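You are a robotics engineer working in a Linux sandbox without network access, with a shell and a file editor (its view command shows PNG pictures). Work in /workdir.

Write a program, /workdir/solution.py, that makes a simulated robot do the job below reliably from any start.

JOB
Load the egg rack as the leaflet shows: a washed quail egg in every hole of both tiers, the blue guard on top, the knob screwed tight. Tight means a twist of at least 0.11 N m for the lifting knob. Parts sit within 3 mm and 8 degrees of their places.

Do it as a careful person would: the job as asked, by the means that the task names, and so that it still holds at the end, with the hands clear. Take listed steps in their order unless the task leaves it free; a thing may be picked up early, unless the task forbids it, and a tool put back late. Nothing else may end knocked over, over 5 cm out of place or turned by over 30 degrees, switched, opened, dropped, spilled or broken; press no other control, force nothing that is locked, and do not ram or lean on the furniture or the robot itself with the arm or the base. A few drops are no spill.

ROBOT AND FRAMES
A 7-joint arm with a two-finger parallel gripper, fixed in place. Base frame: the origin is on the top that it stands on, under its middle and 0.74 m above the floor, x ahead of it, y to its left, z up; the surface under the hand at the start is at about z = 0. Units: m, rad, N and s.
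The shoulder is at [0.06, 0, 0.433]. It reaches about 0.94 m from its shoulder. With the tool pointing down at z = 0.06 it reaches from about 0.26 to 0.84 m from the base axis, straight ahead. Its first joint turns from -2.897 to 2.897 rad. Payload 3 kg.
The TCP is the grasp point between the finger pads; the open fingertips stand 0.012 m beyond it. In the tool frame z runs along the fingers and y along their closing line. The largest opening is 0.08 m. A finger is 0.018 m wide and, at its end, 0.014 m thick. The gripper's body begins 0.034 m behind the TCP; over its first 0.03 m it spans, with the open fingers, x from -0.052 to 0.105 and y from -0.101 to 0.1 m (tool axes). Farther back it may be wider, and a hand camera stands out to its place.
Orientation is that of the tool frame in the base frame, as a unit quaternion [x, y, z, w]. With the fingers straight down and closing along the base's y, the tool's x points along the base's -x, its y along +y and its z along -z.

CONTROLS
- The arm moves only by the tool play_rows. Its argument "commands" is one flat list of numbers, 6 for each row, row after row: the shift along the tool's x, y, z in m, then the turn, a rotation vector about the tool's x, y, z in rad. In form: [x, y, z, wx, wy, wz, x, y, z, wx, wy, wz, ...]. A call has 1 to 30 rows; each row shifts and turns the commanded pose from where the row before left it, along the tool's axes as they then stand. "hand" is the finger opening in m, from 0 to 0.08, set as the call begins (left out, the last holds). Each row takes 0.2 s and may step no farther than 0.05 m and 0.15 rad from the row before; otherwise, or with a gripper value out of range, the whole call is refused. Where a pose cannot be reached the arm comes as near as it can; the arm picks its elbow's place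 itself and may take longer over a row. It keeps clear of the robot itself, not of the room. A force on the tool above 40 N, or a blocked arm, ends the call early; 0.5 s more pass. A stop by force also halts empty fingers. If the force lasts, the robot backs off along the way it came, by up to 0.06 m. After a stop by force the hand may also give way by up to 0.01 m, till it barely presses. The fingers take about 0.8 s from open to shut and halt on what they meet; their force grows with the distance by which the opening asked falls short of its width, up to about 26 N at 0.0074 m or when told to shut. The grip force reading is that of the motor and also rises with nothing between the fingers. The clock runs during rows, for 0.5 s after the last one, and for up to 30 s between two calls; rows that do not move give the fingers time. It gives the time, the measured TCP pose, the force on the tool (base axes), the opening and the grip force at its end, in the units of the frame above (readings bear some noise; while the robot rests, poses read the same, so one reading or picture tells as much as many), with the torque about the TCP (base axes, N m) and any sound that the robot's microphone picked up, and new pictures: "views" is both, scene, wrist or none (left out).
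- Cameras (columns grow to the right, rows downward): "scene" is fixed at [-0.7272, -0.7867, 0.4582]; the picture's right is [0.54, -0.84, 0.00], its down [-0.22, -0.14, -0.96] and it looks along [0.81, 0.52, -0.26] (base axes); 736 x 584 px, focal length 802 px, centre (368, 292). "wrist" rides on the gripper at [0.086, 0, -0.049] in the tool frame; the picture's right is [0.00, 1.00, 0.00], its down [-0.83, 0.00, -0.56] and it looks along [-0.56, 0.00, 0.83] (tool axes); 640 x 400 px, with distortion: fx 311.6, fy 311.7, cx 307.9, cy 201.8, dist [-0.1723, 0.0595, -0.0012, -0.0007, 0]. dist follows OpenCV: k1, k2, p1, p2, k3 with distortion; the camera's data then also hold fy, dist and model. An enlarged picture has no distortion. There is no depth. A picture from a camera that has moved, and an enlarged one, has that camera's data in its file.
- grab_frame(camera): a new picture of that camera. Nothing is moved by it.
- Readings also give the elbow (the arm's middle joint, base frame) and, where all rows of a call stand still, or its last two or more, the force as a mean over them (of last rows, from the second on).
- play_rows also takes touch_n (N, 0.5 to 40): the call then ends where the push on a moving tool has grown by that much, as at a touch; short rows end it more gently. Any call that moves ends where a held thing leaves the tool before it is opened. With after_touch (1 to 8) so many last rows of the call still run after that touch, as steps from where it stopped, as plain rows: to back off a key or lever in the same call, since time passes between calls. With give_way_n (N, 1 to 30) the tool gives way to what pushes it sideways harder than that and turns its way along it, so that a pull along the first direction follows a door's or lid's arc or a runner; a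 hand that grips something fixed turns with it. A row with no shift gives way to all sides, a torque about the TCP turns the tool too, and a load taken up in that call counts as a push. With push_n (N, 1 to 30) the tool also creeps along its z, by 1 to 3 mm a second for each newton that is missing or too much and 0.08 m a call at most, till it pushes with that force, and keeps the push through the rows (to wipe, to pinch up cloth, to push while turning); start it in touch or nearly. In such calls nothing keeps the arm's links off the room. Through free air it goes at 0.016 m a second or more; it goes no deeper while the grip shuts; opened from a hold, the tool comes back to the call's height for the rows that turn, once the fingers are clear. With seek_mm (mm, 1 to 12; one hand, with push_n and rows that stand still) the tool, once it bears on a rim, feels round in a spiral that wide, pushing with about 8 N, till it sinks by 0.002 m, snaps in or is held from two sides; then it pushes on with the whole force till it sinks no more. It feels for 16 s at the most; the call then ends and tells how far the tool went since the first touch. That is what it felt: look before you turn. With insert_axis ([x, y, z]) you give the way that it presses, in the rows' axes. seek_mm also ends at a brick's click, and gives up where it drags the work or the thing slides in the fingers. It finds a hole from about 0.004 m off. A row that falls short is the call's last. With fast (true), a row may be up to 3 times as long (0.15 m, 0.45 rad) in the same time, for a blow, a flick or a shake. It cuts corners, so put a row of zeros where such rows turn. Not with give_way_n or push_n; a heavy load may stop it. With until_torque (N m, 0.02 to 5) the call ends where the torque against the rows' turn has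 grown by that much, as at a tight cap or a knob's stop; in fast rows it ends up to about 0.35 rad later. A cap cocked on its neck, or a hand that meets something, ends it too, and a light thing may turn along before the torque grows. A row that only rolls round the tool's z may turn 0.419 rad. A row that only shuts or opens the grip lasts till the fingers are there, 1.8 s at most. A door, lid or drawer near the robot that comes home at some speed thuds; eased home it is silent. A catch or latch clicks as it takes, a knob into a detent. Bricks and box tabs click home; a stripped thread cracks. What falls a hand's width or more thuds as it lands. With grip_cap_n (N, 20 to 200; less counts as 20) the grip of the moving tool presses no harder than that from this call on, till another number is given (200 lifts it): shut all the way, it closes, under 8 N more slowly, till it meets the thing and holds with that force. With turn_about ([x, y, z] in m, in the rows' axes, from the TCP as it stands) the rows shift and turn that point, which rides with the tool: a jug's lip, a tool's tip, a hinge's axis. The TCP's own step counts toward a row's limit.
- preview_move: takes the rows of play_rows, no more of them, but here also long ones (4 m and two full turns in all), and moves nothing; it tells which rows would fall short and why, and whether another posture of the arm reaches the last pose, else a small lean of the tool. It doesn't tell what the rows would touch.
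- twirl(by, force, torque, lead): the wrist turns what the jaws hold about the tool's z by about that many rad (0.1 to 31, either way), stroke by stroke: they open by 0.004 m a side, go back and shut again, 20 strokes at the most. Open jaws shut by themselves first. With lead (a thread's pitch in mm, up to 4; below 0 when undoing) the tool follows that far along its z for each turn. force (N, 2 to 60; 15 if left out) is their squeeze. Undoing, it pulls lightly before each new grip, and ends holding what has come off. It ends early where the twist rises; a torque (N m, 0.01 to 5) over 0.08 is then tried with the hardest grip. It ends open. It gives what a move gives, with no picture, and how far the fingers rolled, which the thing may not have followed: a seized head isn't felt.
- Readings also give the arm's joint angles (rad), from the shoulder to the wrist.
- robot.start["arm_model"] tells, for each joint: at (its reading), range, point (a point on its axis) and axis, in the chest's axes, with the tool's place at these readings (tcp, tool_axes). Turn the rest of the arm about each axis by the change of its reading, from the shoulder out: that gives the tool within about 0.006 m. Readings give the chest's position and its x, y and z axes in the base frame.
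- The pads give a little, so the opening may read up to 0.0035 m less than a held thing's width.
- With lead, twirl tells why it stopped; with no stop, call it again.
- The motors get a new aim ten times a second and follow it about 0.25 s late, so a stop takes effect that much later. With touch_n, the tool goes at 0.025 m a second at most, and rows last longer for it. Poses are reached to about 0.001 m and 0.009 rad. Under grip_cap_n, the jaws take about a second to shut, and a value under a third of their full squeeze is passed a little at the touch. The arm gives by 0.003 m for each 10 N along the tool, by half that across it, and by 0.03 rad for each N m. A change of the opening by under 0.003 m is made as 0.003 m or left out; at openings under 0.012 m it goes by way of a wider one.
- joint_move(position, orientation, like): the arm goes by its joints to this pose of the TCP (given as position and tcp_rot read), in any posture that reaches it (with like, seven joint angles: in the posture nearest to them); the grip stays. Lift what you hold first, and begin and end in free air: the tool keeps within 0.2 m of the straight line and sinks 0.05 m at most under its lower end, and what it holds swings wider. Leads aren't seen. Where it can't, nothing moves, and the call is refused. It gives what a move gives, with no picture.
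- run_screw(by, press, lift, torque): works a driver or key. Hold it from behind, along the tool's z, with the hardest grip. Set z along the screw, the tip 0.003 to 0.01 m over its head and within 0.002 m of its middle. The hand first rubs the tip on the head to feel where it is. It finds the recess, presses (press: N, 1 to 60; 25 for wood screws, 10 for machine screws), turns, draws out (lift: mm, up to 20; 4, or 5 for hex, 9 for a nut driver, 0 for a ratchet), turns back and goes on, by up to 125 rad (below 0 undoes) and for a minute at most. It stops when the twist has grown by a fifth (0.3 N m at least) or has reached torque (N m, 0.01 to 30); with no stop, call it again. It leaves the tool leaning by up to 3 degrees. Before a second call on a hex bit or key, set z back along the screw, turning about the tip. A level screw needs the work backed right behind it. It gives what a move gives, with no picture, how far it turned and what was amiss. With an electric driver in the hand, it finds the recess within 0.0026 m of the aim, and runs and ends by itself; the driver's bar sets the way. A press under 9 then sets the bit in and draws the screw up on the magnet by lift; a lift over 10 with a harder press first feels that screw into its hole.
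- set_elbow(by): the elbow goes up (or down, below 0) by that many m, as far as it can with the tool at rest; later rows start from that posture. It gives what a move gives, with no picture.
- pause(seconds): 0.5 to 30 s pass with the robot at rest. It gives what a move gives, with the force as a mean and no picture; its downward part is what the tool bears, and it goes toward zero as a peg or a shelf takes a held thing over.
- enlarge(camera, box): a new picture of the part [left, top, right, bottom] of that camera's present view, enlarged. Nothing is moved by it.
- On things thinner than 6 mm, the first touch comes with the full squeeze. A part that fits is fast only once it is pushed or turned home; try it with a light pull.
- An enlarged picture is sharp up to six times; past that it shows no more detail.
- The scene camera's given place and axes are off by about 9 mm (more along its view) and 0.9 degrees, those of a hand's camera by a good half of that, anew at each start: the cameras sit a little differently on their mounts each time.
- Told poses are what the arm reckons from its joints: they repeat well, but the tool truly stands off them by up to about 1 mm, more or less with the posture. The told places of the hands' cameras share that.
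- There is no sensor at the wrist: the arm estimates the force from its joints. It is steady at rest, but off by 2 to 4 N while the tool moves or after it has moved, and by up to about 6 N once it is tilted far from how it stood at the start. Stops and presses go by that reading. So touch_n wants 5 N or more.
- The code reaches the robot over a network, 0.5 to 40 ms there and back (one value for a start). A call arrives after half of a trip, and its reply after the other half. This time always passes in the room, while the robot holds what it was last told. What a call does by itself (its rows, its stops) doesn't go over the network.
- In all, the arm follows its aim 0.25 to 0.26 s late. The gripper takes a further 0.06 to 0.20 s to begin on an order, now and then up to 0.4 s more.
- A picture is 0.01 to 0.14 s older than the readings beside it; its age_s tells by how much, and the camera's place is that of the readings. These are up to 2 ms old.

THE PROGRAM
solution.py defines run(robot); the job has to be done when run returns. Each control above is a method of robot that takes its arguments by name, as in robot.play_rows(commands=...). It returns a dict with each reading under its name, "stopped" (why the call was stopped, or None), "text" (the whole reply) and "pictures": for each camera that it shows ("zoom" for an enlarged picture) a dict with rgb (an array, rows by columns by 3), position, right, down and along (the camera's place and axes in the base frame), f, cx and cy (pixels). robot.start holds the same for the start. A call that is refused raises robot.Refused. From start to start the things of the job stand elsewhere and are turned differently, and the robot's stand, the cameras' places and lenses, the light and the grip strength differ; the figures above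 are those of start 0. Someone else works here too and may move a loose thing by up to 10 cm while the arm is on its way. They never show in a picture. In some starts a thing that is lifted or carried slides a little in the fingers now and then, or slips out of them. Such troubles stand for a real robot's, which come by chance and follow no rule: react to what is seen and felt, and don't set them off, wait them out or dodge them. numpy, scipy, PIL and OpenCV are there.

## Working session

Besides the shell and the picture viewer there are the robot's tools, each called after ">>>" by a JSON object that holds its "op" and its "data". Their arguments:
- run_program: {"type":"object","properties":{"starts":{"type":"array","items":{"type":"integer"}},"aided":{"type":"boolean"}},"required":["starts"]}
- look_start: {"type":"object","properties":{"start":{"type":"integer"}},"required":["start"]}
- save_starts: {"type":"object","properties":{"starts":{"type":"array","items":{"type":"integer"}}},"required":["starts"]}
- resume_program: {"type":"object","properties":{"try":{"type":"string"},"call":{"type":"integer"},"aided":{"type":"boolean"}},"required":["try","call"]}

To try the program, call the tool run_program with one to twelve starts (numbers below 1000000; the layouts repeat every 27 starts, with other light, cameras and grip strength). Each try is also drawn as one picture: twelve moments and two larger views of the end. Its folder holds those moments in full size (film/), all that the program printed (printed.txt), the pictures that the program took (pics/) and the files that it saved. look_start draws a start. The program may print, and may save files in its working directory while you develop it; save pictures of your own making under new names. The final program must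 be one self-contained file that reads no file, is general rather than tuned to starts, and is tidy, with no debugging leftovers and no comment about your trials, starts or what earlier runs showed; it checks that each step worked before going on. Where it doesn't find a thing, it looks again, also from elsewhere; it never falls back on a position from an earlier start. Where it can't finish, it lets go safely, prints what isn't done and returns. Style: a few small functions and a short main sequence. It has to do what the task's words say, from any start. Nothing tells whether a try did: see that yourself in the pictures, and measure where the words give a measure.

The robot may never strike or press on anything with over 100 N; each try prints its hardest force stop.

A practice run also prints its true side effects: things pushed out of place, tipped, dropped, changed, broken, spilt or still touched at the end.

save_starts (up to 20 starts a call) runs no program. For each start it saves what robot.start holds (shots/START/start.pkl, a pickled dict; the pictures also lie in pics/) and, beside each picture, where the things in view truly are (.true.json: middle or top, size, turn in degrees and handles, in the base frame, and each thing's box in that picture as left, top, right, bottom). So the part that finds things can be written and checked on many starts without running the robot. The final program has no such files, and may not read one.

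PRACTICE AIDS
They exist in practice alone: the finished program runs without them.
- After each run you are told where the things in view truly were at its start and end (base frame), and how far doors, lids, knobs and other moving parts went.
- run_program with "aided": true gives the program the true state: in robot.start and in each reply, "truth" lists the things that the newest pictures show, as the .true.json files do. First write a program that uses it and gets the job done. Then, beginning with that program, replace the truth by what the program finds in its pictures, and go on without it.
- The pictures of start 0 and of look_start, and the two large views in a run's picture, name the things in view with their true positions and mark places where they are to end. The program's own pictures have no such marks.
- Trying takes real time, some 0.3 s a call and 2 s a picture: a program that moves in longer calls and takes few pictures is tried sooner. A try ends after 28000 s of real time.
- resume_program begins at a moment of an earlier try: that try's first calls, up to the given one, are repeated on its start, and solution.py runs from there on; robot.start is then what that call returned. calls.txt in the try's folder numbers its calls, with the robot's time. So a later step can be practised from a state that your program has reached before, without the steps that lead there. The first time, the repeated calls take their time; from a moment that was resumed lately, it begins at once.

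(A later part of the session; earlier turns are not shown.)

```bash
cd /workdir && cat src/a_head.py src/f_job.py
```

```text
"""Load the egg rack: tier, six eggs, spacer, tier, six eggs, guard, knob.

Lengths are in m, angles in rad, poses are 4x4 matrices. A thing's frame lies in
the middle of its underside, with z up.
"""
from collections import Counter
from contextlib import suppress
from copy import copy
from dataclasses import dataclass
from itertools import chain, islice, product
from typing import Callable

import cv2
import numpy as np
from scipy.optimize import least_squares
from scipy.spatial.distance import cdist
from scipy.spatial.transform import Rotation

DEG = np.pi / 180
SIXTH = 60 * DEG
UP = np.array([0.0, 0.0, 1.0])
YAWS = np.arange(36) * 10 * DEG
inv = np.linalg.inv


class Trouble(Exception):
    """A step did not work."""


class Lost(Trouble):
    """A part is not where it was thought to be."""


# ---------------------------------------------------------------- geometry

def frame(position=(0, 0, 0), turn=(0, 0, 0)):
    pose = np.eye(4)
    pose[:3, :3] = Rotation.from_rotvec(turn).as_matrix()
    pose[:3, 3] = position
    return pose


def upright(xy, z, yaw=0.0):
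    return frame((xy[0], xy[1], z), (0, 0, yaw))


def shifted(pose, shift):
    return frame(shift) @ pose


def nudged(pose, step):
    """The pose shifted by step[:3] and turned about its origin by step[3:], in base axes."""
    return frame(pose[:3, 3] + step[:3], step[3:]) @ frame(-pose[:3, 3]) @ pose


def apply(pose, points):
    return np.asarray(points) @ pose[:3, :3].T + pose[:3, 3]


def unit(vector):
    return vector / (np.linalg.norm(vector) + 1e-12)


def yaw_of(pose):
    return np.arctan2(pose[1, 0], pose[0, 0])


def tilt_of(pose):
    return np.arccos(min(1.0, abs(pose[2, 2])))


def apart(a, b):
    """The distance between two poses, as seen from above."""
    return np.linalg.norm(a[:2, 3] - b[:2, 3])


def polar(radius, angle, z=0.0):
    return np.stack(np.broadcast_arrays(radius * np.cos(angle), radius * np.sin(angle), z), -1)


def wrapped(angle, period=2 * np.pi):
    return (angle + period / 2) % period - period / 2


# ---------------------------------------------------------------- handling

KNOB_TWIST = 0.25           # N m; well over what counts as tight, as the reading is rough
THREAD_LENGTH = 0.0053      # the knob meets its thread this far above its seat,
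THREAD_TURN = 38.1          # and is tight after about this much of a turn
STROKE = 2.0
ATTEMPTS = 10


def grasp_on(shape, turn, lean, offset=0.0):
    """The tool's pose for gripping a part, in the part's frame."""
    tool = attitude(turn, lean)
    pads = polar(offset, turn, shape.tips + 0.009 * (np.cos(lean) + abs(np.sin(lean))))
    return shifted(tool, pads - apply(tool, PAD))


def raised_for(part, grasp):
    """How far the hand has to stay above its grasp of a leaning part, lest a fingertip touch what that rests on."""
    tips = np.array(list(product(*finger_boxes(part.shape.opening)[0].T)))
    lowest = apply(part.pose @ grasp, np.vstack([tips, tips * [1, -1, 1]]))[:, 2].min()
    return max(0.0, part.shape.underside(part.pose) + (0.0098 if part.shape is EGG else 0.0025) - lowest)


def endwise(grip):
    """Whether the fingers are on the two ends of a part that lies on its side."""
    return abs(grip[1, 2]) > 0.7


def misfit(shape, grip, opening):
    """How far the fingers' opening is from what it would read with the part between them."""
    return abs(opening - shape.height - 0.001) - 0.002 if endwise(grip) else abs(opening - shape.width + 0.001)


def overturn(shape, grip):
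    """By how much the hand falls short of holding a toppled part upright, when it leans as far as it may."""
    lean = np.pi if endwise(grip) else np.arctan2(grip[0, 2], -grip[2, 2])
    return np.clip(lean, -20 * DEG, 45 * DEG) - lean if shape.tilts else 0.0


def awkward(part):
    """Whether the part in the hand has to be taken anew before it can go on."""
    if part.shape is KNOB:
        return part.pose[2, 2] > -np.cos(7 * DEG) or abs(part.pose[0, 3]) > 0.003
    return abs(overturn(part.shape, part.pose)) > 10 * DEG


def backed(tool, distance):
    return tool @ frame((0, 0, -distance))


def picking_way(part, grasp):
    """In along the fingers, up, and out from under the arm's plate."""
    tool = shifted(part.pose @ grasp, raised_for(part, grasp) * UP)
    away = np.r_[part.pose[:2, 3] - np.clip(part.pose[:2, 3], *STAND), 0]
    gap = np.linalg.norm(away) + 1e-9
    out = away / gap * max(0, part.shape.radius + 0.03 - gap)
    return [backed(tool, 0.08), backed(tool, 0.02), tool,
            shifted(tool, 0.04 * UP), shifted(tool, 0.04 * UP + out), shifted(tool, 0.08 * UP + out)]


def rate_picking(bench, part, grasps):
    costs, postures = bench.planner(part.shape.opening, part).rate([picking_way(part, grasp) for grasp in grasps])
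    return costs + [150 * raised_for(part, grasp) for grasp in grasps], postures


def placing_way(shape, place, grip):
    """Down from over the post, and back along the fingers."""
    seat = place @ inv(grip)
    above = shifted(seat, ((0.135 if shape is EGG else STUD_TOP + 0.025) - place[2, 3]) * UP)
    if shape is not EGG and tilt_of(seat) < 20 * DEG:       # the palm stops short of the stud
        seat[2, 3] = max(seat[2, 3], STUD_TOP - 0.029)
    return [above, (above + seat) / 2, seat, backed(seat, 0.015), backed(seat, 0.045)] + [above] * (shape is EGG)


def places_for(bench, shape, slot):
    """The poses in which a part may go into a slot of the rack."""
    turns = bench.post_yaw + np.arange(6) * SIXTH if shape.period else YAWS
    return [frame(apply(bench.rack.pose, slot), turn * UP) for turn in turns]


def rate_placing(bench, shape, slot, grip, without=None):
    ways = [placing_way(shape, place, grip) for place in places_for(bench, shape, slot)]
    return bench.planner(shape.width + 0.006, without).rate(ways)


def choose_grasp(bench, parts, slot, leans):
    """The part, and the way to take it, that is clearest both where it lies and at the rack."""
    best, shape = (np.inf,), parts[0].shape
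    turns = np.arange(12) * 30 * DEG if shape.period else YAWS[::2 if shape is EGG else 1]
    for lean, offset in product(np.array(leans) * DEG, [0] if shape is EGG else [0, 0.004, -0.004]):
        dislike = (2 * abs(lean - leans[0] * DEG) + 150 * abs(offset)) * (10 if shape is KNOB else 1)
        if dislike > best[0]:
            continue
        grasps = [grasp_on(shape, turn, lean, offset) for turn in turns]
        placing = [rate_placing(bench, shape, slot, inv(grasp), parts[0])[0].min() + dislike + extra
                   for grasp, extra in zip(grasps[:2 if shape.period else 1], (0, 0.3))]
        for part in (part for part in parts if min(placing) < best[0]):
            costs, postures = rate_picking(bench, part, grasps)
            costs += np.resize(placing, len(turns))
            k = costs.argmin()
            if costs[k] < best[0]:
                best = (costs[k], part, grasps[k], postures[k])
                more = (min(placing), part.pose, 'yaw', turns[k] / DEG, 'lean', lean / DEG, postures[k], 'offset', offset * 1000) #DBG
    log('grasp', shape.name, *([best[0], *more] if len(best) > 1 else ['none'])) #DBG
    if len(best) == 1:
        raise Lost("there is no clear way to take the " + shape.name)
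    return best[1:]


def choose_rescue(bench, part):
    """The way to take a toppled part from which the hand can turn it most nearly upright; failing that, its ends."""
    heading, grasps = np.arctan2(-part.pose[0, 1], part.pose[1, 1]), []
    for turn, lean in product(YAWS[::9 if tilt_of(part.pose) > 1 else 2], range(-20, 40, 5)):
        grasp = inv(part.pose) @ attitude(heading + turn, lean * DEG)
        waist = part.shape.height / 2 if endwise(inv(grasp)) else part.shape.height - 0.008
        grasps.append(shifted(grasp, waist * UP - apply(grasp, PAD)))
    costs, postures = rate_picking(bench, part, grasps)
    k = np.argmin(costs + [10 * abs(overturn(part.shape, inv(grasp))) for grasp in grasps])
    log('rescue', part.shape.name, costs[k], part.pose @ grasps[k], overturn(part.shape, inv(grasps[k])) / DEG, postures[k]) #DBG
    if not np.isfinite(costs[k]):
        raise Lost("there is no clear way to take the toppled " + part.shape.name)
    return part, grasps[k], postures[k]


def pick(bench, parts, slot, leans):
    arm, shape, toppled = bench.arm, parts[0].shape, parts[0].pose[2, 2] < 0.5
    part, grasp, posture = choose_rescue(bench, parts[0]) if toppled else choose_grasp(bench, parts, slot, leans)
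    bench.travel(posture)
    axis = part.pose[:3, 2]
    if bench.sight(part) > 0.02:
        raise Lost("the " + shape.name + " is not where it was")
    if axis @ part.pose[:3, 2] < np.cos(7 * DEG):
        raise Trouble("the " + shape.name + " lies another way than was thought")
    way = picking_way(part, grasp)
    log('  raised', raised_for(part, grasp) * 1000) if raised_for(part, grasp) else 0 #DBG
    if not arm.reaches(way):
        raise Trouble("the " + shape.name + " is out of reach")
    bench.check(arm.move(backed(way[2], 0.055), backed(way[2], 0.03), step=0.015, hand=shape.opening))
    if arm.move(way[2], step=0.005, touch_n=10) or np.linalg.norm((arm.pose - way[2])[:3, 3]) > 0.004:
        arm.move(way[1], way[0], step=0.015)
        raise Lost("the fingers don't get round the " + shape.name)
    log('  at grasp', (arm.pose[:3, 3] - way[2][:3, 3]) * 1000, arm.force) #DBG
    grip = inv(arm.pose) @ part.pose
    grip[1, 3] -= apply(grip, shape.height / 2 * UP)[1]
    arm.grip(0.0, grip_cap_n=20 if shape is EGG else 200)
    log('  gripped', arm.opening * 1000, arm.force) #DBG
    if misfit(shape, grip, arm.opening) > 0.003:
        arm.grip(max(shape.opening, arm.opening + 0.006))
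        arm.move(way[1], way[0], step=0.015)
        raise Lost("the fingers missed the " + shape.name)
    if part in bench.loose:
        bench.loose.remove(part)
        bench.taken_from = np.r_[part.middle()[:2], shape.underside(part.pose)]
    bench.held = Thing(shape, grip, part.skin)
    bench.check(arm.move(*way[3:], step=0.015))


def bring(bench, slot):
    """Carry the held part over its slot, and measure it and the rack there. Gives its place."""
    arm, shape = bench.arm, bench.held.shape
    costs, postures = rate_placing(bench, shape, slot, bench.held.pose)
    k = costs.argmin()
    log('place', costs[k], postures[k]) #DBG
    if not np.isfinite(costs[k]):
        raise Trouble("there is no clear way to put the " + shape.name + " on")
    if shape is TIER:
        above = arm.forward(postures[k][None])[0][0]
        bench.face(apply(bench.rack.pose, 0.12 * UP), (0.17, 0.2, 0.24), [shifted(above, -above[:3, 3])])
    else:
        bench.travel(postures[k])
    try:
        bench.check_rack()
    except Trouble:
        if not bench.mounted and room_for_rack(bench).any():
            set_down(bench)
            make_room(bench)
        raise
    if shape is TIER:
        bench.travel(postures[k])
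    bench.measure_held()
    if awkward(bench.held):
        raise Trouble("the " + shape.name + " has slid in the fingers")
    return places_for(bench, shape, slot)[k]


def lower(bench, place):
    """Set the held part down in its place. Where it can be pressed home, it has to be felt to bear."""
    arm, shape = bench.arm, bench.held.shape
    above, _, seat, *_ = placing_way(shape, place, bench.held.pose)
    home = place @ inv(bench.held.pose)
    near = shifted(home, (0.008 if shape is EGG else STUD_TOP + 0.008 - place[2, 3]) * UP)
    bench.check(arm.move(above, step=0.01) or arm.move(near, step=0.015))
    press = 0.0005 if shape is EGG or seat[2, 3] > home[2, 3] + 0.001 else 0.0045
    for _ in range(1 if shape is EGG else 2):
        arm.move(shifted(seat, -press * UP), step=0.004, touch_n=8)
        log('  lowered', shape.name, (arm.pose[:3, 3] - seat[:3, 3]) * 1000, arm.force) #DBG
        if shape is KNOB and arm.pose[2, 3] > seat[2, 3] + 0.003:
            arm.note(bench.robot.play_rows(commands=[0.0] * 30, push_n=8, seek_mm=2))
        if -0.003 < arm.pose[2, 3] - seat[2, 3] < (0.0015 if shape is EGG and bench.attempt < 2 else 0.003):
            return
    bench.picture() #DBG
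    arm.move(shifted(arm.pose, (above[2, 3] - arm.pose[2, 3]) * UP), step=0.008)
    raise Trouble("the " + shape.name + " does not come to rest in its place")


def screwing_way(rack, turn):
    """Down to the knob, and round with it."""
    start = shifted(attitude(turn, 0), apply(rack.pose, (KNOB_SEAT + 0.027) * UP))
    return [backed(start, 0.07)] + [start @ frame(turn=angle * UP) for angle in np.linspace(0, STROKE, 6)]


def stroke(bench, start, angle, **until):
    """Turn the knob, pressing on it so that its thread takes and the rack stays. Tells whether it resisted."""
    arm, pressed = bench.arm, backed(start, -0.003)
    end = pressed @ frame(THREAD_LENGTH * angle / THREAD_TURN * UP, angle * UP)
    arm.grip(0.0, grip_cap_n=20)
    if abs(arm.opening - KNOB.width) > 0.004:
        arm.grip(KNOB.opening)
        raise Lost("the fingers missed the knob")
    stopped = arm.move(pressed, end, aim=start, **until)
    bench.turned += wrapped(yaw_of(start) - yaw_of(arm.pose))
    log('  stroke', bench.turned, arm.force, (arm.pose - start)[:3, 3] * 1000, arm.joints) #DBG
    arm.grip(KNOB.opening)
    if stopped and "torque grew" in stopped:
        return True
    bench.check(stopped or arm.move(start, aim=end))
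    return False


def strokes(bench, turn, angles, **until):
    """Go down to the knob, turn it by these angles, and see how far the rack went along. Tells whether it resisted."""
    arm, yaw = bench.arm, yaw_of(bench.rack.pose)
    above, start, *_ = screwing_way(bench.rack, turn)
    try:
        bench.check(arm.move(above, hand=KNOB.opening) or arm.move(start, step=0.005, touch_n=10))
        resisted = any(stroke(bench, start, angle, **until) for angle in angles)
    finally:
        arm.move(above, step=0.01)
    bench.check_rack()
    bench.turned -= wrapped(yaw - yaw_of(bench.rack.pose), SIXTH)
    log('  followed', wrapped(yaw - yaw_of(bench.rack.pose), SIXTH) / DEG, bench.turned) #DBG
    return resisted


def screw(bench):
    """Turn the knob down its thread, till it is felt to be tight and seen to be down."""
    ways = [screwing_way(bench.rack, turn) for turn in YAWS]
    costs, postures = bench.planner(KNOB.opening).rate(ways, POSTURES + SWIVELLED)
    k = costs.argmin()
    log('screw', costs[k], postures[k], np.linalg.svd(joint_rates(*bench.arm.forward(postures[k][None])), compute_uv=False)[:, -1] * 100) #DBG
    if not np.isfinite(costs[k]):
        raise Trouble("there is no clear way to turn the knob")
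    bench.travel(postures[k])
    bench.check_rack()
    for _ in range(8):
        left = THREAD_TURN - bench.turned
        if left > 0.2:
            count = int(left / STROKE) + 1
            strokes(bench, YAWS[k], [left / count] * min(count, 5))
        elif strokes(bench, YAWS[k], [0.5], until_torque=KNOB_TWIST):
            pose = bench.seek_on_post(KNOB, KNOB_SEAT)
            if pose is None or pose[2, 3] > KNOB_SEAT + 0.002:
                raise Trouble("the knob is not seen to be down")
            return
    raise Trouble("the knob does not get tight")


def let_go(bench, place):
    arm, part = bench.arm, bench.held
    way = placing_way(part.shape, place, inv(arm.pose) @ place)
    arm.grip(part.shape.opening)
    bench.held = None
    bench.mount_part(Thing(part.shape, place, part.skin))
    bench.check(arm.move(way[3], step=0.005) or arm.move(*way[4:]))


def confirm(bench, part):
    """Check that a part sits in its place, and give its pose. One that doesn't is wanted again."""
    pose = bench.inspect(part)
    if pose is None:
        with suppress(Trouble):
            bench.measure_rack()
        pose = bench.inspect(part)
    if pose is None:
        bench.unmount(part)
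        raise Lost("can't see the " + part.shape.name + " in its place")
    return pose


def take_out(bench, egg, pose, leans):
    """Lift an egg out of its hole again."""
    bench.unmount(egg)
    try:
        pick(bench, [Thing(EGG, pose, egg.skin)], egg.pose[:3, 3], leans)
    finally:
        if not bench.held:
            bench.mount_part(Thing(EGG, bench.rack.pose @ egg.pose, egg.skin))


def free_spots(bench, shape):
    """Spots of the tray with room for a part, the handiest first."""
    tray = bench.scenery[0]
    grid = apply(tray.pose, [(x, y, TRAY_TOP) for x, y in product(np.arange(-0.08, 0.09, 0.02), repeat=2)])
    room = ball_gaps(grid[:, None], shape.radius, np.vstack([thing.bulk() for thing in [tray, *bench.loose]]))
    handy = np.minimum(room, 0.04) - 0.1 * abs(np.linalg.norm(grid[:, :2] - SHOULDER, axis=1) - 0.4)
    return [grid[k] for k in np.argsort(-handy) if room[k] > 0.005]


def set_down(bench):
    """Stand an egg back where it came from, and another held part on the tray, as nearly upright as may be."""
    arm, shape, grip = bench.arm, bench.held.shape, bench.held.pose
    spots = (free_spots(bench, shape)[:6] if shape is not EGG else []) or [bench.taken_from]
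    tip = (attitude(0, 0) if endwise(grip) else inv(grip) @ frame(turn=(0, overturn(shape, grip), 0))) @ grip
    places = list(product(spots, YAWS[::2]))
    ways = [picking_way(Thing(shape, shape.resting(spot, frame(turn=yaw * UP) @ tip)), inv(grip))[::-1]
            for spot, yaw in places]
    costs, postures = bench.planner(shape.opening).rate(ways)
    k = costs.argmin()
    if not np.isfinite(costs[k]):
        raise Trouble("there is no clear way to set the " + shape.name + " down")
    bench.travel(postures[k])
    bench.check(arm.move(*ways[k][1:3], step=0.015))
    arm.move(shifted(ways[k][3], -0.001 * UP), step=0.004, touch_n=8)
    log('set down', ways[k][3] @ grip, (arm.pose - ways[k][3])[:3, 3] * 1000, arm.force) #DBG
    arm.grip(shape.opening)
    bench.loose.append(Thing(shape, frame(places[k][0], places[k][1] * UP), bench.held.skin))
    bench.held = None
    bench.check(arm.move(*ways[k][4:], step=0.015))


def room_for_rack(bench):
    """A short shift that gives the rack room toward the arm and the leaflet, and keeps off the other things."""
    tray, board, leaflet, _ = bench.scenery
    others = [thing.bulk()[:, :3] for thing in [*bench.loose, leaflet]]
    others += [apply(thing.pose, thing.shape.outline(None)[:, 0]) for thing in (tray, board)]
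    lengths = np.r_[0, 0.015:0.11:0.01][:, None]
    shifts = polar(lengths, YAWS)
    spots = bench.rack.pose[:3, 3] + shifts
    gaps = np.linalg.norm(spots[:, :, None, :2] - np.vstack(others)[:, :2], axis=3).min(2)
    reach = np.linalg.norm(spots[..., :2] - SHOULDER, axis=2)
    lack = np.maximum(0, 0.305 - reach) + np.maximum(0, apply(inv(leaflet.pose), spots)[..., 0] + 0.13)
    costs = 2 * lack + np.maximum(0, 0.325 - reach) + 0.2 * lengths + 1.2 * np.maximum(0, lengths - 0.035)
    costs[np.minimum.accumulate(gaps) < min(0.08, gaps[0, 0])] = np.inf
    return shifts.reshape(-1, 3)[costs.argmin()] * (lack[0, 0] > 0)


def make_room(bench):
    """Move the rack a little, if it stands where the arm can't work over it."""
    bench.measure_rack()
    arm, rack, shift = bench.arm, bench.rack, room_for_rack(bench)
    if not shift.any():
        return
    goal = shifted(rack.pose, shift)
    grasps = [rack.pose @ grasp_on(rack.shape, turn * SIXTH, 45 * DEG) for turn in range(6)]
    ways = [[backed(grasp, 0.08), grasp, shifted(grasp, 0.005 * UP), shifted(grasp, 0.005 * UP + shift),
             shifted(grasp, shift), backed(shifted(grasp, shift), 0.05)] for grasp in grasps]
    costs, postures = bench.planner(0.035, without=rack).rate(ways)
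    way = ways[costs.argmin()]
    log('room', rack.pose, shift * 1000, costs.min(), postures[costs.argmin()]) #DBG
    if not np.isfinite(costs.min()):
        raise Trouble("there is no clear way to take the rack")
    bench.travel(postures[costs.argmin()])
    if bench.sight(rack) > 0.003:
        raise Trouble("the rack is not where it was")
    stopped = arm.move(backed(way[1], 0.03), step=0.015, hand=0.035) or arm.move(way[1], step=0.005, touch_n=10)
    if not stopped:
        arm.grip(0.0, grip_cap_n=200)
        log('  gripped', arm.opening * 1000, arm.force) #DBG
        if abs(arm.opening - rack.shape.width) < 0.003 and not arm.move(*way[2:4], step=0.005):
            arm.move(way[4], step=0.002)
            rack.pose = goal
        arm.grip(0.035)
    bench.check(arm.move(backed(arm.pose, 0.08), step=0.015))
    bench.measure_rack()
    if apart(rack.pose, goal) > 0.012:
        raise Trouble("the rack has not come along")


def fetch(bench, shape, slot, leans):
    """Have a part of this shape in the hand, in a grip that will do."""
    if bench.held and bench.attempt in (3, 6):
        set_down(bench)
    for _ in range(3):
        if not bench.held:
            if not bench.stocked:
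                bench.take_stock()
            pick(bench, [part for part in bench.loose if part.shape is shape], slot, leans)
        if not awkward(bench.held):
            return
        set_down(bench)
    raise Trouble("can't get a good grip of the " + shape.name)


def check_post(bench, shape, slot, leans):
    """A missing part may have fallen onto the post: there it stays if it is home, or else is taken up again."""
    pose = bench.seek_on_post(shape, slot[2])
    if pose is None:
        return
    place = min(places_for(bench, shape, slot), key=lambda place: abs(place - pose).max())
    if np.linalg.norm((pose - place)[:3, 3]) < 0.002:
        bench.mount_part(Thing(shape, place))
    else:
        pick(bench, [Thing(shape, pose)], slot, leans)


def put_on(bench, shape, slot, leans):
    """Bring a part to its slot of the rack. The hand leans by one of these angles (degrees), at best the first."""
    if bench.attempt and not (bench.stocked or bench.held or bench.in_slot(slot) or shape is EGG):
        check_post(bench, shape, slot, leans)
    if not bench.in_slot(slot):
        fetch(bench, shape, slot, leans)
        place = bring(bench, slot)
        lower(bench, place)
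        let_go(bench, place)
    return confirm(bench, bench.in_slot(slot))


def stand_egg(bench, slot, leans, limit):
    """Have an egg in a hole, askew by no more than the limit (degrees); later attempts allow a little more."""
    if bench.in_slot(slot):
        bench.look_down(apply(bench.rack.pose, slot[2] * UP))
    pose = put_on(bench, EGG, slot, leans)
    if tilt_of(pose) > (limit + 0.5 * bench.attempt) * DEG:
        take_out(bench, bench.in_slot(slot), pose, leans)
        raise Trouble("the egg stood askew")


def recover(bench, trouble):
    """Note what a trouble means: a part may have left the fingers, or not be where it was."""
    arm = bench.arm
    arm.rest()
    bench.picture() #DBG
    dropped = bench.held and misfit(bench.held.shape, bench.held.pose, arm.opening) > 0.006
    if dropped:
        bench.held = None
    if dropped or isinstance(trouble, Lost):
        bench.stocked = False
    if not bench.held and arm.opening < 0.03:
        arm.grip(0.035)


def persist(bench, step, *arguments):
    """Do a step, and try again where it doesn't work."""
    for bench.attempt in range(ATTEMPTS):
        try:
            return step(bench, *arguments)
        except (Trouble, bench.robot.Refused) as trouble:
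            log('TROUBLE', str(trouble)) #DBG
            recover(bench, trouble)
            reason = str(trouble)
    raise Trouble(reason)


def fill_tier(bench, level, leans):
    """Stand an egg in each hole, the nearest first. A second round rights any that has been shaken askew."""
    outward = np.arctan2(*(bench.rack.pose[:2, 3] - SHOULDER)[::-1])
    holes = round((outward - yaw_of(bench.rack.pose)) / SIXTH) + np.array([3, 4, 2, 5, 1, 0])
    for limit, slot in product((3.5, 4.5), polar(HOLE_CIRCLE, holes * SIXTH, level + EGG_IN_TIER)):
        persist(bench, stand_egg, slot, leans, limit)


def stand_back(bench):
    """Put down what the hand still holds, and take the hand out of the way."""
    if bench.held:
        set_down(bench)
    if bench.rack:
        bench.overview(bench.rack.pose[:3, 3])


def run(robot):
    bench = Bench(robot)
    try:
        persist(bench, Bench.get_bearings)
        persist(bench, Bench.take_stock)
        persist(bench, make_room)
        persist(bench, put_on, TIER, LOWER_SEAT * UP, (45, 0))
        fill_tier(bench, LOWER_SEAT, (10, 20, 30, 45))
        persist(bench, put_on, SPACER, SPACER_SEAT * UP, (45, 15, 0))
        persist(bench, put_on, TIER, UPPER_SEAT * UP, (45, 0))
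        fill_tier(bench, UPPER_SEAT, (0, 10, 20, 30, 45))
        persist(bench, put_on, GUARD, GUARD_SEAT * UP, (0,))
        persist(bench, put_on, KNOB, (KNOB_SEAT + THREAD_LENGTH) * UP, (0, 40))
        persist(bench, screw)
        print("The rack is loaded and its knob is tight.")
    except Trouble as trouble:
        missing = [f"put on {count} x {shape.name}" for shape, count in Counter(bench.wanted).items()]
        print(f"Not finished: {trouble}. Still to do:", ", ".join([*missing, "screw the knob tight."]))
    try:
        persist(bench, stand_back)
    except Trouble as trouble:
        print(f"The hand is not clear: {trouble}.")
```

```bash
cd /workdir && ./build.sh final && cat src/b_shapes.py src/c_vision.py | grep -v '#DBG$'
```

```text
1616 solution.py
# ---------------------------------------------------------------- the things
# An outline is an array of short strokes, (n, 2, 3), as seen from the point `eye`.

DISCS = {"tier": (0.066, 0.0105), "guard": (0.058, 0.006)}      # radius of the disc and of its holes
HOLE_CIRCLE, DISC_TOP = 0.046, 0.003
HEX_CORNER, HEX_TOP, TAPER_TOP, STUD_RADIUS, STUD_TOP = 0.0058, 0.113, 0.119, 0.0029, 0.134
EGG_RADII, EGG_TAPER = np.array([0.0132, 0.0132, 0.0164]), 0.14        # it stands on its pointed end
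EGG_MIDDLE = 0.017 * UP
TRAY_SIZE, BOARD_SIZE = np.array([(0.282, 0.308), (0.179, 0.220)])
TRAY_TOP, BOARD_TOP, EGG_ON_BOARD = 0.010, 0.022, 0.013
EGG_IN_TIER = -0.0050                   # an egg's lower end, from its tier's underside
LOWER_SEAT, SPACER_SEAT, UPPER_SEAT, GUARD_SEAT, KNOB_SEAT = 0.024, 0.057, 0.073, 0.106, 0.122


def line(a, b, count=8):
    along = (np.arange(count)[:, None] + [0.5, 0.51]) / count
    return a + along[..., None] * np.subtract(b, a)


def polygon(corners, count=8):
    return np.vstack([line(a, b, count) for a, b in zip(corners, np.roll(corners, -1, 0))])


def circle(radius, z, count, eye=None, side=0, middle=(0, 0, 0)):
    """A level circle; side 1 keeps the half nearest to the eye, -1 the farther half."""
    ring = polar(radius, np.linspace(0, 2 * np.pi, count, False)[:, None] + [0, 0.01], z)
    if eye is not None:
        ring = ring[side * np.sum(ring[:, 0, :2] * (eye - middle - ring[:, 0])[:, :2], 1) >= 0]
    return ring + middle


def flanks(radius, low, high, eye):
    """The two sides of an upright cylinder, where the eye is far enough off its axis."""
    off = radius / np.hypot(*eye[:2])
    if off > 0.4:
        return np.zeros((0, 2, 3))
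    angles = np.arctan2(eye[1], eye[0]) + np.arccos(off) * np.array([-1, 1])
    return np.vstack([line(polar(radius, a, low), polar(radius, a, high), 10) for a in angles])


def disc_outline(name, height):
    radius, hole = DISCS[name]

    def outline(eye):
        corners = np.arange(6) * SIXTH
        return np.vstack([circle(radius, DISC_TOP, 96, eye, -1), polygon(polar(0.0061, corners, height), 4)]
                         + [circle(hole, DISC_TOP, 24, eye, 1, m) for m in polar(HOLE_CIRCLE, corners)])
    return outline


def lathed(rings):
    """Points on the rings (radius, z) of a turned part."""
    radii, heights = np.transpose(rings)[..., None]
    return polar(radii, YAWS, heights).reshape(-1, 3)


def silhouette(pieces, eye):
    """The outline of a part that is made of convex pieces, each given by points on it."""
    across = np.linalg.svd(eye[None])[2][1:]

    def flat(points):
        return ((points - eye) @ across.T / ((eye - points) @ eye)[:, None]).astype(np.float32)

    hulls = [piece[cv2.convexHull(flat(piece), returnPoints=False).ravel()] for piece in pieces]
    strokes = []
    for hull in hulls:
        loop = np.vstack([hull, hull[:1]])
        run = np.r_[0, np.cumsum(np.linalg.norm(np.diff(flat(loop), axis=0), axis=1))]
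        marks = (np.arange(56)[:, None] + [0, 0.1]) * run[-1] / 56
        ends = np.stack([np.interp(marks, run, values) for values in loop.T], -1)
        others = [flat(other) for other in hulls if other is not hull]
        strokes.append(ends[[all(cv2.pointPolygonTest(other, point, False) < 0 for other in others)
                             for point in flat(ends[:, 0]).tolist()]])
    return np.vstack(strokes)


SPACER_PIECES = [lathed([(0.011, 0), (0.0115, 0.0005), (0.0115, 0.0155), (0.011, 0.016)])]
KNOB_PIECES = [lathed([(0.0103, 0), (0.011, 0.0007), (0.011, 0.015)]),
               lathed([(0.014, 0.014), (0.017, 0.017), (0.017, 0.027), (0.014, 0.030)])]


def turned_outline(pieces, radius, z):
    """A silhouette, and the near half of a circle on the part's top where the eye sees that."""
    return lambda eye: np.vstack([silhouette(pieces, eye), circle(radius, z, 24 * int(eye[2] > z + 0.02), eye, 1)])


def on_shell(directions):
    """The points of an egg's shell that go with these points of a unit ball, from the egg's middle."""
    return directions * EGG_RADII * (1 + EGG_TAPER * directions[..., 2:] * [1, 1, 0])


def egg_outline(eye):
    ray = (eye - EGG_MIDDLE) / EGG_RADII
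    distance = np.linalg.norm(ray)
    across = np.linalg.svd(ray[None])[2][1:]
    return on_shell(circle(np.sqrt(1 - distance ** -2), 0, 64)[..., :2] @ across + ray / distance ** 2) + EGG_MIDDLE


def post_outline(eye, low):
    """The stud, and the hexagonal post down to the height `low`."""
    strokes = [circle(0.002, STUD_TOP, 12), flanks(STUD_RADIUS, 0.123, 0.132, eye)]
    for corner in np.arange(6) * SIXTH if low < HEX_TOP else ():
        facing = polar(1, corner + SIXTH * np.array([-0.5, 0.5])) @ eye > HEX_CORNER
        shoulder = polar(HEX_CORNER, corner, HEX_TOP)
        if facing.any():
            strokes += [line(polar(HEX_CORNER, corner, low), shoulder, 12),
                        line(shoulder, polar(STUD_RADIUS, corner, TAPER_TOP), 4)]
        if facing[1]:
            strokes.append(line(shoulder, polar(HEX_CORNER, corner + SIXTH, HEX_TOP), 5))
    return np.vstack(strokes)


def rack_shape(parts):
    """The rack with these parts on it, whose poses are given in its own frame."""
    discs = [part for part in parts if part.shape in (TIER, GUARD)]
    level = discs[-1].pose[2, 3] + DISC_TOP if discs else 0.0
    eggs = [part.pose for part in parts if part.shape is EGG and part.pose[2, 3] > level - 0.013]
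    bare = max([0.05] + [part.pose[2, 3] + part.shape.height + 0.002 for part in parts if part.shape is not EGG])

    def outline(eye):
        if discs:
            radius, hole = DISCS[discs[-1].shape.name]
            strokes = [circle(radius, level, 96, eye, -1)]
            strokes += [circle(hole, level, 24, eye, 1, m) for m in polar(HOLE_CIRCLE, np.arange(6) * SIXTH)
                        if eye is not None and not any(np.linalg.norm(egg[:2, 3] - m[:2]) < 0.01 for egg in eggs)]
        else:
            strokes = [circle(0.0695, 0.011, 72, eye, -1), circle(0.0118, 0.0235, 16, eye, -1)]
        if eye is not None:
            strokes += [apply(egg, egg_outline(apply(inv(egg), eye))[::3]) for egg in eggs]
            strokes += [post_outline(eye, bare)] if bare < STUD_TOP else []
        return np.vstack(strokes)

    bulk = [column(0.0075, 0.02, 0.112), column(0.005, 0.117, 0.132)] + [part.bulk() for part in parts]
    return Shape("rack", outline, np.vstack(bulk), rest=0.0, period=SIXTH, width=0.011, tips=0.042)


def tray_shape(name, size, top, rim):
    """A flat tray or board with a rim along its +x side."""
    x, y = size / 2
    strokes = np.vstack([line((-x, side, top), (x - 0.008, side, top), 30) for side in (-y, y)]
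                        + [line((edge, -y, z), (edge, y, z), 30) for edge, z in ((-x, top), (x, rim))])
    bulk = balls(line((x - 0.003, -y, rim - 0.004), (x - 0.003, y, rim - 0.004), 60)[:, 0], 0.0045)
    return Shape(name, lambda eye: strokes, bulk, rest=0.0, period=2 * np.pi)


def on_leaflet(across, up):
    """A point of the leaflet, which leans back along +x."""
    return np.stack(np.broadcast_arrays(up * 0.5, across, up * 0.866), -1)


def leaflet_outline(eye):
    strokes = [line(on_leaflet(-0.21, s), on_leaflet(0.21, s), 40) for s in (0.001, 0.091, 0.297)]
    if eye is not None:
        strokes += [line(on_leaflet(y, 0), on_leaflet(y, 0.297), 20) for y in (-0.21, 0.21)]
    return np.vstack(strokes)


def pads_outline(eye):
    """The tip, the outer side and the back of each dark pad of the wide open hand, in the tool frame."""
    pad = np.vstack([line((0.0091, 0.041, 0.0096), (0.0091, 0.048, 0.0096), 8),
                     line((0.0091, 0.0492, -0.0045), (0.0091, 0.0492, 0.0085), 12),
                     line((0.0071, 0.048, -0.0056), (-0.0069, 0.048, -0.0056), 10)])
    return np.vstack([pad, pad * [1, -1, 1]])


def column(radius, low, high, xy=(0, 0)):
    """Balls (x, y, z, radius) that fill an upright cylinder."""
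    heights = np.linspace(low, high, int((high - low) / radius) + 2)
    return np.array([(*xy, z, radius) for z in heights])


def balls(points, radius):
    points = np.reshape(points, (-1, 3))
    return np.c_[points, np.full(len(points), radius)]


def disc_bulk(radius, height):
    return np.vstack([column(0.011, 0.008, height - 0.008),
                      balls(polar(radius - 0.002, np.arange(24) * 15 * DEG, 0.0015), 0.002),
                      balls(polar(radius * np.array([[0.4], [0.7]]), np.arange(12) * 30 * DEG, -0.001), 0.0)])


@dataclass(eq=False)
class Shape:
    name: str
    outline: Callable
    bulk: np.ndarray            # balls that the hand has to keep clear of
    rest: float = TRAY_TOP      # the height of its underside where it is kept
    period: float = 0.0         # it looks the same after this turn; 0 if it is round
    height: float = 0.0
    width: float = 0.022        # where it is gripped
    tips: float = 0.0           # how far above its underside the fingertips end
    blot: tuple = ()            # if found by colour: weights of log R, G, B; radius; height
    least: float = 0.15         # the score at which a search has found it
    pieces: tuple = ()          # if it may topple: its convex pieces,
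    tilts: tuple = ()           # and the tilts (degrees) in which it comes to rest

    @property
    def opening(self):
        return self.width + (0.006 if self is EGG else 0.012)

    @property
    def radius(self):
        return np.max(np.linalg.norm(self.bulk[:, :2], axis=1) + self.bulk[:, 3])

    def underside(self, pose):
        return min((apply(pose, piece)[:, 2].min() for piece in self.pieces), default=pose[2, 3])

    def resting(self, spot, turn):
        """Its pose when it is turned like this and rests with its middle over the spot."""
        pose = shifted(turn, -apply(turn, self.height / 2 * UP))
        return shifted(pose, spot - self.underside(pose) * UP)


TIER = Shape("tier", disc_outline("tier", 0.033), disc_bulk(0.066, 0.033),
             period=SIXTH, height=0.033, tips=0.018, least=0.25)
GUARD = Shape("guard", disc_outline("guard", 0.016), disc_bulk(0.058, 0.016),
              period=SIXTH, height=0.016, tips=0.005, least=0.25)
SPACER = Shape("spacer", turned_outline(SPACER_PIECES, 0.0062, 0.0147), column(0.012, 0.007, 0.009),
               height=0.016, width=0.023, tips=0.003, blot=((1, -1, 0), 0.011, 0.010), least=0.25,
               pieces=SPACER_PIECES, tilts=(0, 90))
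KNOB = Shape("knob", turned_outline(KNOB_PIECES, 0.014, 0.030), column(0.018, 0.015, 0.018),
             height=0.030, width=0.034, tips=0.014, blot=((-0.5, -0.5, 0), 0.017, 0.021), least=0.48,
             pieces=KNOB_PIECES, tilts=(0, 70.5, 90, 180))
EGG = Shape("egg", egg_outline, np.array([(0, 0, 0.0195, 0.0137), (0, 0, 0.011, 0.011)]), rest=EGG_ON_BOARD,
            height=0.034, width=0.027, tips=0.0108, blot=((1, -1, 0), 0.0135, 0.019), least=0.1)
TRAY = tray_shape("tray", TRAY_SIZE, TRAY_TOP, 0.030)
BOARD = tray_shape("egg board", BOARD_SIZE, BOARD_TOP, 0.032)
LEAFLET = Shape("leaflet", leaflet_outline,
                balls(on_leaflet(*np.meshgrid(np.linspace(-0.21, 0.21, 15), np.linspace(0, 0.3, 11))), 0.025),
                rest=0.0, period=2 * np.pi)
PADS = Shape("pads", pads_outline, None, period=np.pi)
WALL = Shape("wall", None, balls((20.15, 0, 0.3), 20.0))        # behind the leaflet, as one huge ball


@dataclass(eq=False)
class Thing:
    shape: Shape
    pose: np.ndarray
    skin: tuple = ()            # an egg's speckles

    def middle(self):
        return apply(self.pose, self.shape.height / 2 * UP)

    def bulk(self):
        return np.c_[apply(self.pose, self.shape.bulk[:, :3]), self.shape.bulk[:, 3]]


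def finger_boxes(opening):
    """Boxes (lower corner, upper corner) round the two fingers, in the tool frame."""
    near = opening / 2
    boxes = [((-0.009, near, -0.009), (0.009, near + 0.014, 0.012)),
             ((-0.010, near + 0.006, -0.016), (0.010, near + 0.020, -0.009)),
             ((-0.011, near + 0.010, -0.036), (0.011, near + 0.027, -0.016))]
    return np.sort([np.multiply(box, (1, side, 1)) for box in boxes for side in (1, -1)], axis=1)


# ---------------------------------------------------------------- seeing

class View:
    """A picture of the hand's camera, with the fingers masked out."""

    def __init__(self, picture, tool, opening, mount):
        self.rgb = picture["rgb"].astype(np.float32)
        self.focal = np.array([picture["f"], picture.get("fy", picture["f"])])
        self.centre = np.array([picture["cx"], picture["cy"]]) - 0.5
        self.lens = picture.get("dist", np.zeros(5))
        self.tool, self.camera = tool, tool @ mount
        self.free = np.zeros(self.rgb.shape[:2], np.uint8)
        self.free[3:-3, 3:-3] = 1
        for low, high in finger_boxes(opening) + [[-0.001], [0.001]]:
            self.hide(apply(tool, np.stack(np.meshgrid(*zip(low, high)), -1).reshape(-1, 3)))

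    def pixels(self, points, camera=None):
        local = apply(inv(self.camera if camera is None else camera), points)
        x, y = np.moveaxis(np.clip(local[..., :2] / np.maximum(local[..., 2:], 1e-3), -3, 3), -1, 0)
        k1, k2, p1, p2, k3 = self.lens
        r = x * x + y * y
        gain = 1 + r * (k1 + r * (k2 + r * k3))
        return self.centre + self.focal * np.stack([x * gain + 2 * p1 * x * y + p2 * (r + 2 * x * x),
                                                    y * gain + p1 * (r + 2 * y * y) + 2 * p2 * x * y], -1)

    def scale(self, point):
        """Pixels for each metre at this point."""
        return self.focal[0] / np.linalg.norm(point - self.camera[:3, 3])

    def hide(self, points):
        cv2.fillConvexPoly(self.free, cv2.convexHull(np.clip(self.pixels(points), -9e3, 9e3).astype(np.int32)), 0)

    def sample(self, image, pixels):
        return cv2.remap(image, pixels.astype(np.float32), None, cv2.INTER_LINEAR)

    def smoothed(self, sigma):
        return cv2.GaussianBlur(self.rgb, (0, 0), max(0.6, sigma))

    def from_above(self, grid, z):
        """The picture laid on a level grid of points at the height z, and where it is valid."""
        pixels = self.pixels(np.dstack([grid, np.full(grid.shape[:2], z)]))
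        cell = np.linalg.norm(grid[0, 1] - grid[0, 0]) * self.scale(np.r_[grid.mean((0, 1)), z])
        valid = cv2.erode(self.sample(self.free, pixels), np.ones((5, 5)))
        return self.sample(self.smoothed(0.4 * cell), pixels), valid.astype(np.float32)

    def strokes(self, shape, pose):
        """The visible part of a shape's outline: its points, their pixels and their normals."""
        strokes = shape.outline(apply(inv(pose), self.camera[:3, 3]))
        ends = self.pixels(apply(pose, strokes))
        along = ends[:, 1] - ends[:, 0]
        normals = along[:, ::-1] * [-1, 1] / (np.linalg.norm(along, axis=1)[:, None] + 1e-12)
        seen = self.sample(self.free, ends[:, :1])[:, 0] > 0
        return strokes[seen, 0], ends[seen, 0], normals[seen]

    def edges(self, shape, pose, window):
        """For each visible point of the outline, the clearest edge within `window` of it."""
        points, pixels, normals = self.strokes(shape, pose)
        if not len(points):
            return points, pixels, normals, np.zeros(0), 1.0
        reach = max(2.0, window * self.scale(apply(pose, points.mean(0))))
        steps = np.linspace(-reach, reach, 25)
        across = self.sample(self.smoothed(reach / 10), pixels[:, None] + normals[:, None] * steps[:, None])
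        slope = np.linalg.norm(across[:, 2:] - across[:, :-2], axis=2)
        inner = slope[:, 1:-1]
        peaks = inner * (inner >= slope[:, :-2]) * (inner >= slope[:, 2:])
        best = np.argmax(peaks * np.exp(-0.7 * (steps[2:-2] / reach) ** 2), 1)
        before, peak, after = (slope[np.arange(len(best)), best + k] for k in range(3))
        offset = steps[best + 2] + np.clip((before - after) / (before - 2 * peak + after - 1e-6), -1, 1) * reach / 24
        weight = peaks.max(1) / (peaks.max(1) + 1.5)
        return points, pixels + normals * offset[:, None], normals, weight, reach


# The ways in which a thing may differ from a guess: rows of shifts and turns.
LEVEL = np.diag([0.02, 0.02, 0, 0, 0, 0.3])[[0, 1, 5]]
ANY_WAY = np.diag([0.02, 0.02, 0.02, 0.05, 0.05, 0.3])
FINE = (0.002, 0.0015, 0.001, 0.0007, 0.0005)
FAIR_MATCH = 0.45


def matches(shape, poses, view, blur=0.0003):
    """For each pose, how well the outline runs along the edges in the view: about 0.2 by chance, 1 at best."""
    image = view.smoothed(blur * view.scale(poses[0][:3, 3]))
    slopes = cv2.Sobel(image, -1, 1, 0), cv2.Sobel(image, -1, 0, 1)
    faint = 4 * np.median(np.sum(slopes[0] ** 2 + slopes[1] ** 2, 2)) + 1e-6
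    scores = np.zeros(len(poses))
    for k, pose in enumerate(poses):
        _, pixels, normals = view.strokes(shape, pose)
        if len(pixels):
            x, y = (view.sample(slope, pixels[:, None])[:, 0] for slope in slopes)
            across = np.sum((x * normals[:, :1] + y * normals[:, 1:]) ** 2, 1)
            scores[k] = np.sum(across / (np.sum(x * x + y * y, 1) + faint)) / (len(pixels) + 10)
    return scores


def scan(shape, poses, views, blur):
    """Of the poses, the one that matches the views best."""
    return poses[np.argmax(sum(matches(shape, poses, view, blur) for view in views))]


def fit(shape, pose, views, ways=LEVEL, windows=FINE):
    """Lay the outline on the edges in the views. Gives the pose, and its match in the worst of them."""
    ways = ways * [1, 1, 1, 1, 1, shape.period > 0 or tilt_of(pose) > 1]
    guess, step = pose, np.zeros(len(ways))
    for window in windows:
        edges = [(view, *view.edges(shape, pose, window)) for view in views]

        def misses(step):
            moved = nudged(guess, step @ ways)
            return np.concatenate([np.sum((view.pixels(apply(moved, points)) - pixels) * normals, 1) * weight / reach
                                   for view, points, pixels, normals, weight, reach in edges] + [0.1 * step])

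        step = least_squares(misses, step, loss="cauchy", f_scale=0.2, max_nfev=8).x
        pose = nudged(guess, step @ ways)
    return pose, min(matches(shape, [pose], view)[0] for view in views)


def best_of(fits):
    return max(fits, key=lambda result: result[1])


def speckles(view, pose, turns=np.eye(3)[None]):
    """For each turn of an egg about its middle: how dark the points of its shell look, and how well each is seen."""
    heights = np.linspace(-1, 1, 1500)
    directions = polar(np.sqrt(1 - heights ** 2), np.arange(1500) * 2.4, heights)
    middle, turns = apply(pose, EGG_MIDDLE), (turns @ pose[:3, :3]).transpose(0, 2, 1)
    fine, coarse = (view.smoothed(blur * view.scale(middle))[..., 0] + 8 for blur in (0.0004, 0.0025))
    pixels = view.pixels(on_shell(directions) @ turns + middle)
    facing = directions @ turns @ unit(view.camera[:3, 3] - middle)
    return (np.clip(view.sample(np.log(fine / coarse), pixels), -0.4, 0.1),
            np.clip((facing - 0.6) * 4, 0, 1) * view.sample(view.free, pixels))


def follow_speckles(skin, view, pose):
    """An egg's pose, turned about its middle till its speckles agree with those seen before; None if they don't."""
    for step, count in ((4, 7), (2, 3), (1, 3), (0.5, 3), (0.5, 3)):
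        ticks = np.arange(-count, count + 1) * step * DEG
        turns = np.array(list(product(ticks, ticks, ticks[count - 1:count + 2] / 2)))
        seen, weight = speckles(view, pose, Rotation.from_rotvec(turns).as_matrix())
        weight = weight * skin[1] + 1e-9
        a, b = (x - np.sum(x * weight, 1, keepdims=True) / weight.sum(1, keepdims=True) for x in (seen, skin[0]))
        scores = np.sum(a * b * weight, 1) / np.sqrt(np.sum(a * a * weight, 1) * np.sum(b * b * weight, 1) + 1e-9)
        scores *= np.minimum(1, weight.sum(1) / 100)
        middle = apply(pose, EGG_MIDDLE)
        pose = frame(middle, turns[scores.argmax()]) @ frame(-middle) @ pose
        pose = fit(EGG, pose, [view], windows=FINE[1 if step > 2 else 2:])[0]
    return pose if scores.max() > 0.5 else None


def round_about(pose, span, axes=np.eye(3)[:2]):
    """The pose shifted all over a small square."""
    ticks = np.linspace(-span, span, 13)
    return [shifted(pose, a * axes[0] + b * axes[1]) for a in ticks for b in ticks]


def any_way_up(shape, spot, view):
    """Of the poses in which a part may have come to rest near a spot, the one that fits best; and its match."""
    fits = []
    for tilt in shape.tilts:
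        turns = [frame(turn=yaw * UP) @ frame(turn=(0, tilt * DEG, 0)) for yaw in YAWS[::2 if tilt % 180 else 36]]
        poses = [pose for turn in turns for pose in round_about(shape.resting(spot, turn), 0.011)]
        fits.append(fit(shape, scan(shape, poses, [view], 0.0007), [view], windows=(0.003, 0.003) + FINE))
    return best_of(fits)


def propped_up(shape, pose, view):
    """The pose of a disc that may lie with one side on something; and its match."""
    leans = [frame(shape.radius * tilt * UP, polar(tilt, yaw)) for yaw in YAWS[::3] for tilt in (0.07, 0.15, 0.23)]
    poses = [near for lean in leans for near in round_about(pose @ lean, 0.012)[::2]]
    return fit(shape, scan(shape, poses, [view], 0.001), [view], ANY_WAY, (0.004, 0.004, 0.003) + FINE)


def outline_scores(shape, view, grid, yaws):
    """How well the shape's level edges match the picture, for each yaw and point of the grid."""
    cell = np.linalg.norm(grid[0, 1] - grid[0, 0])
    outline = shape.outline(None)
    half = int(np.linalg.norm(outline[..., :2], axis=2).max() / cell) + 3
    levels = outline[:, 0, 2].round(4)
    scores = np.zeros((len(yaws), *grid.shape[:2]), np.float32)
    for level in np.unique(levels):
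        image, valid = view.from_above(grid, shape.rest + level)
        slope = cv2.Sobel(image, -1, 1, 0) + 1j * cv2.Sobel(image, -1, 0, 1)
        field = np.sum(slope ** 2, 2) / (np.sum(abs(slope) ** 2, 2) + 1500) * valid
        field = cv2.GaussianBlur(np.dstack([field.real, field.imag]).astype(np.float32), (0, 0), 0.7)
        field = cv2.copyMakeBorder(field, half, half, half, half, cv2.BORDER_CONSTANT)
        for score, yaw in zip(scores, yaws):
            ends = outline[levels == level, :, :2] @ [1, 1j] * np.exp(1j * yaw) / cell + half * (1 + 1j)
            normal = -np.exp(2j * np.angle(ends[:, 1] - ends[:, 0]))
            pattern = np.zeros((2 * half + 1, 2 * half + 1, 2), np.float32)
            np.add.at(pattern, (np.rint(ends[:, 0].imag).astype(int), np.rint(ends[:, 0].real).astype(int)),
                      np.c_[normal.real, normal.imag])
            score += cv2.matchTemplate(field, pattern, cv2.TM_CCORR) / len(outline)
    return scores


def blot_scores(shape, view, grid):
    """How much the colour at each point of the grid stands out from that on nearly all sides of it."""
    weights, radius, height = shape.blot
    radius /= np.linalg.norm(grid[0, 1] - grid[0, 0])
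    image, valid = view.from_above(grid, shape.rest + height)
    tint = (np.log(image + 12) @ weights).astype(np.float32)
    middle = cv2.GaussianBlur(tint, (0, 0), 0.45 * radius)
    around = np.where(valid, cv2.GaussianBlur(tint, (0, 0), 0.2 * radius), 9)
    sides = [np.roll(around, np.rint(shift[:2]).astype(int), (0, 1))
             for shift in polar(1.75 * radius, np.arange(12) * 30 * DEG)]
    return ((middle - np.sort(sides, 0)[-2]) * valid)[None]


def search(shape, views, middle, span, cell, count=1, yaws=None, taken=()):
    """The best places for a shape within `span` of `middle`, apart from the discs (xy, radius) taken."""
    size = 2.2 * shape.blot[1] if shape.blot else np.linalg.norm(shape.outline(None)[..., :2], axis=2).max()
    ticks = np.arange(-span - size, span + size, cell)
    grid = np.dstack(np.meshgrid(ticks, ticks)) + middle[:2]
    if yaws is None:
        yaws = np.arange(0, shape.period or 1e-6, 5 * DEG)
    scores = np.max([blot_scores(shape, view, grid) if shape.blot else outline_scores(shape, view, grid, yaws)
                     for view in views], 0)
    best, found = scores.max(0) * (abs(grid - middle[:2]).max(2) <= span), []
    for _ in range(count):
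        for xy, radius in taken:
            best[np.linalg.norm(grid - xy, axis=2) < radius] = 0
        at = np.unravel_index(best.argmax(), best.shape)
        if best[at] < shape.least:
            break
        found.append(upright(grid[at], shape.rest, yaws[scores[(slice(None), *at)].argmax()]))
        taken = [(grid[at], 0.025 if shape.blot else 0.1)]
    return found


def sight_pads(view, error):
    """The points of the pads' outline and their pixels, in a view whose camera is off by about this error."""
    view = copy(view)
    view.free, view.camera = np.ones_like(view.free), view.camera @ error
    guess = scan(PADS, round_about(view.tool, 0.003, view.camera[:3, :2].T), [view], 0.0005)
    pose, match = fit(PADS, guess, [view], ANY_WAY * [1, 1, 1, 0.1, 0.1, 0.03], FINE[1:])
    points = view.strokes(PADS, pose)[0][:None if match > 0.7 else 0]
    return apply(view.tool, points), view.pixels(apply(pose, points))


def mount_error_from(disc, views, wide_views):
    """The offset of the camera on its mount that makes the views of one disc agree, and shows the pads aright."""
    sightings, pads = [], []
    for view in views:
        for pose in search(disc.shape, [view], disc.pose[:3, 3], 0.03, 0.001):
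            pose, match = fit(disc.shape, pose, [view], ANY_WAY, (0.004, 0.004, 0.003) + FINE)
            points = view.strokes(disc.shape, pose)[0]
            if match > FAIR_MATCH:
                turn = wrapped(yaw_of(disc.pose) - yaw_of(pose), SIXTH) + yaw_of(pose) - yaw_of(disc.pose)
                sightings.append((view, apply(frame(turn=-turn * UP), points), view.pixels(apply(pose, points))))
    if len(sightings) < 4:
        raise Trouble("too few good views to check the camera by")

    def misses(x):
        pose = nudged(disc.pose, np.r_[x[6:8], 0, 0, 0, x[8]])
        seen = [(view, apply(pose, points), pixels, 1) for view, points, pixels in sightings] + pads
        return np.concatenate([(view.pixels(points, view.camera @ frame(x[:3], x[3:6])) - pixels).ravel()
                               * weight / view.scale(points[0]) for view, points, pixels, weight in seen]) * 1000

    first = least_squares(misses, np.zeros(9), x_scale=0.001)
    if np.sqrt(np.mean(first.fun ** 2)) > 0.7:
        raise Trouble("the views of the " + disc.shape.name + " do not agree")
    for view in wide_views:
        points, pixels = sight_pads(view, frame(first.x[:3], first.x[3:6]))
        pads += [(view, points, pixels, 4)] if len(points) else []
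    x = least_squares(misses, first.x, x_scale=0.001).x
    return frame(x[:3], x[3:6])
```

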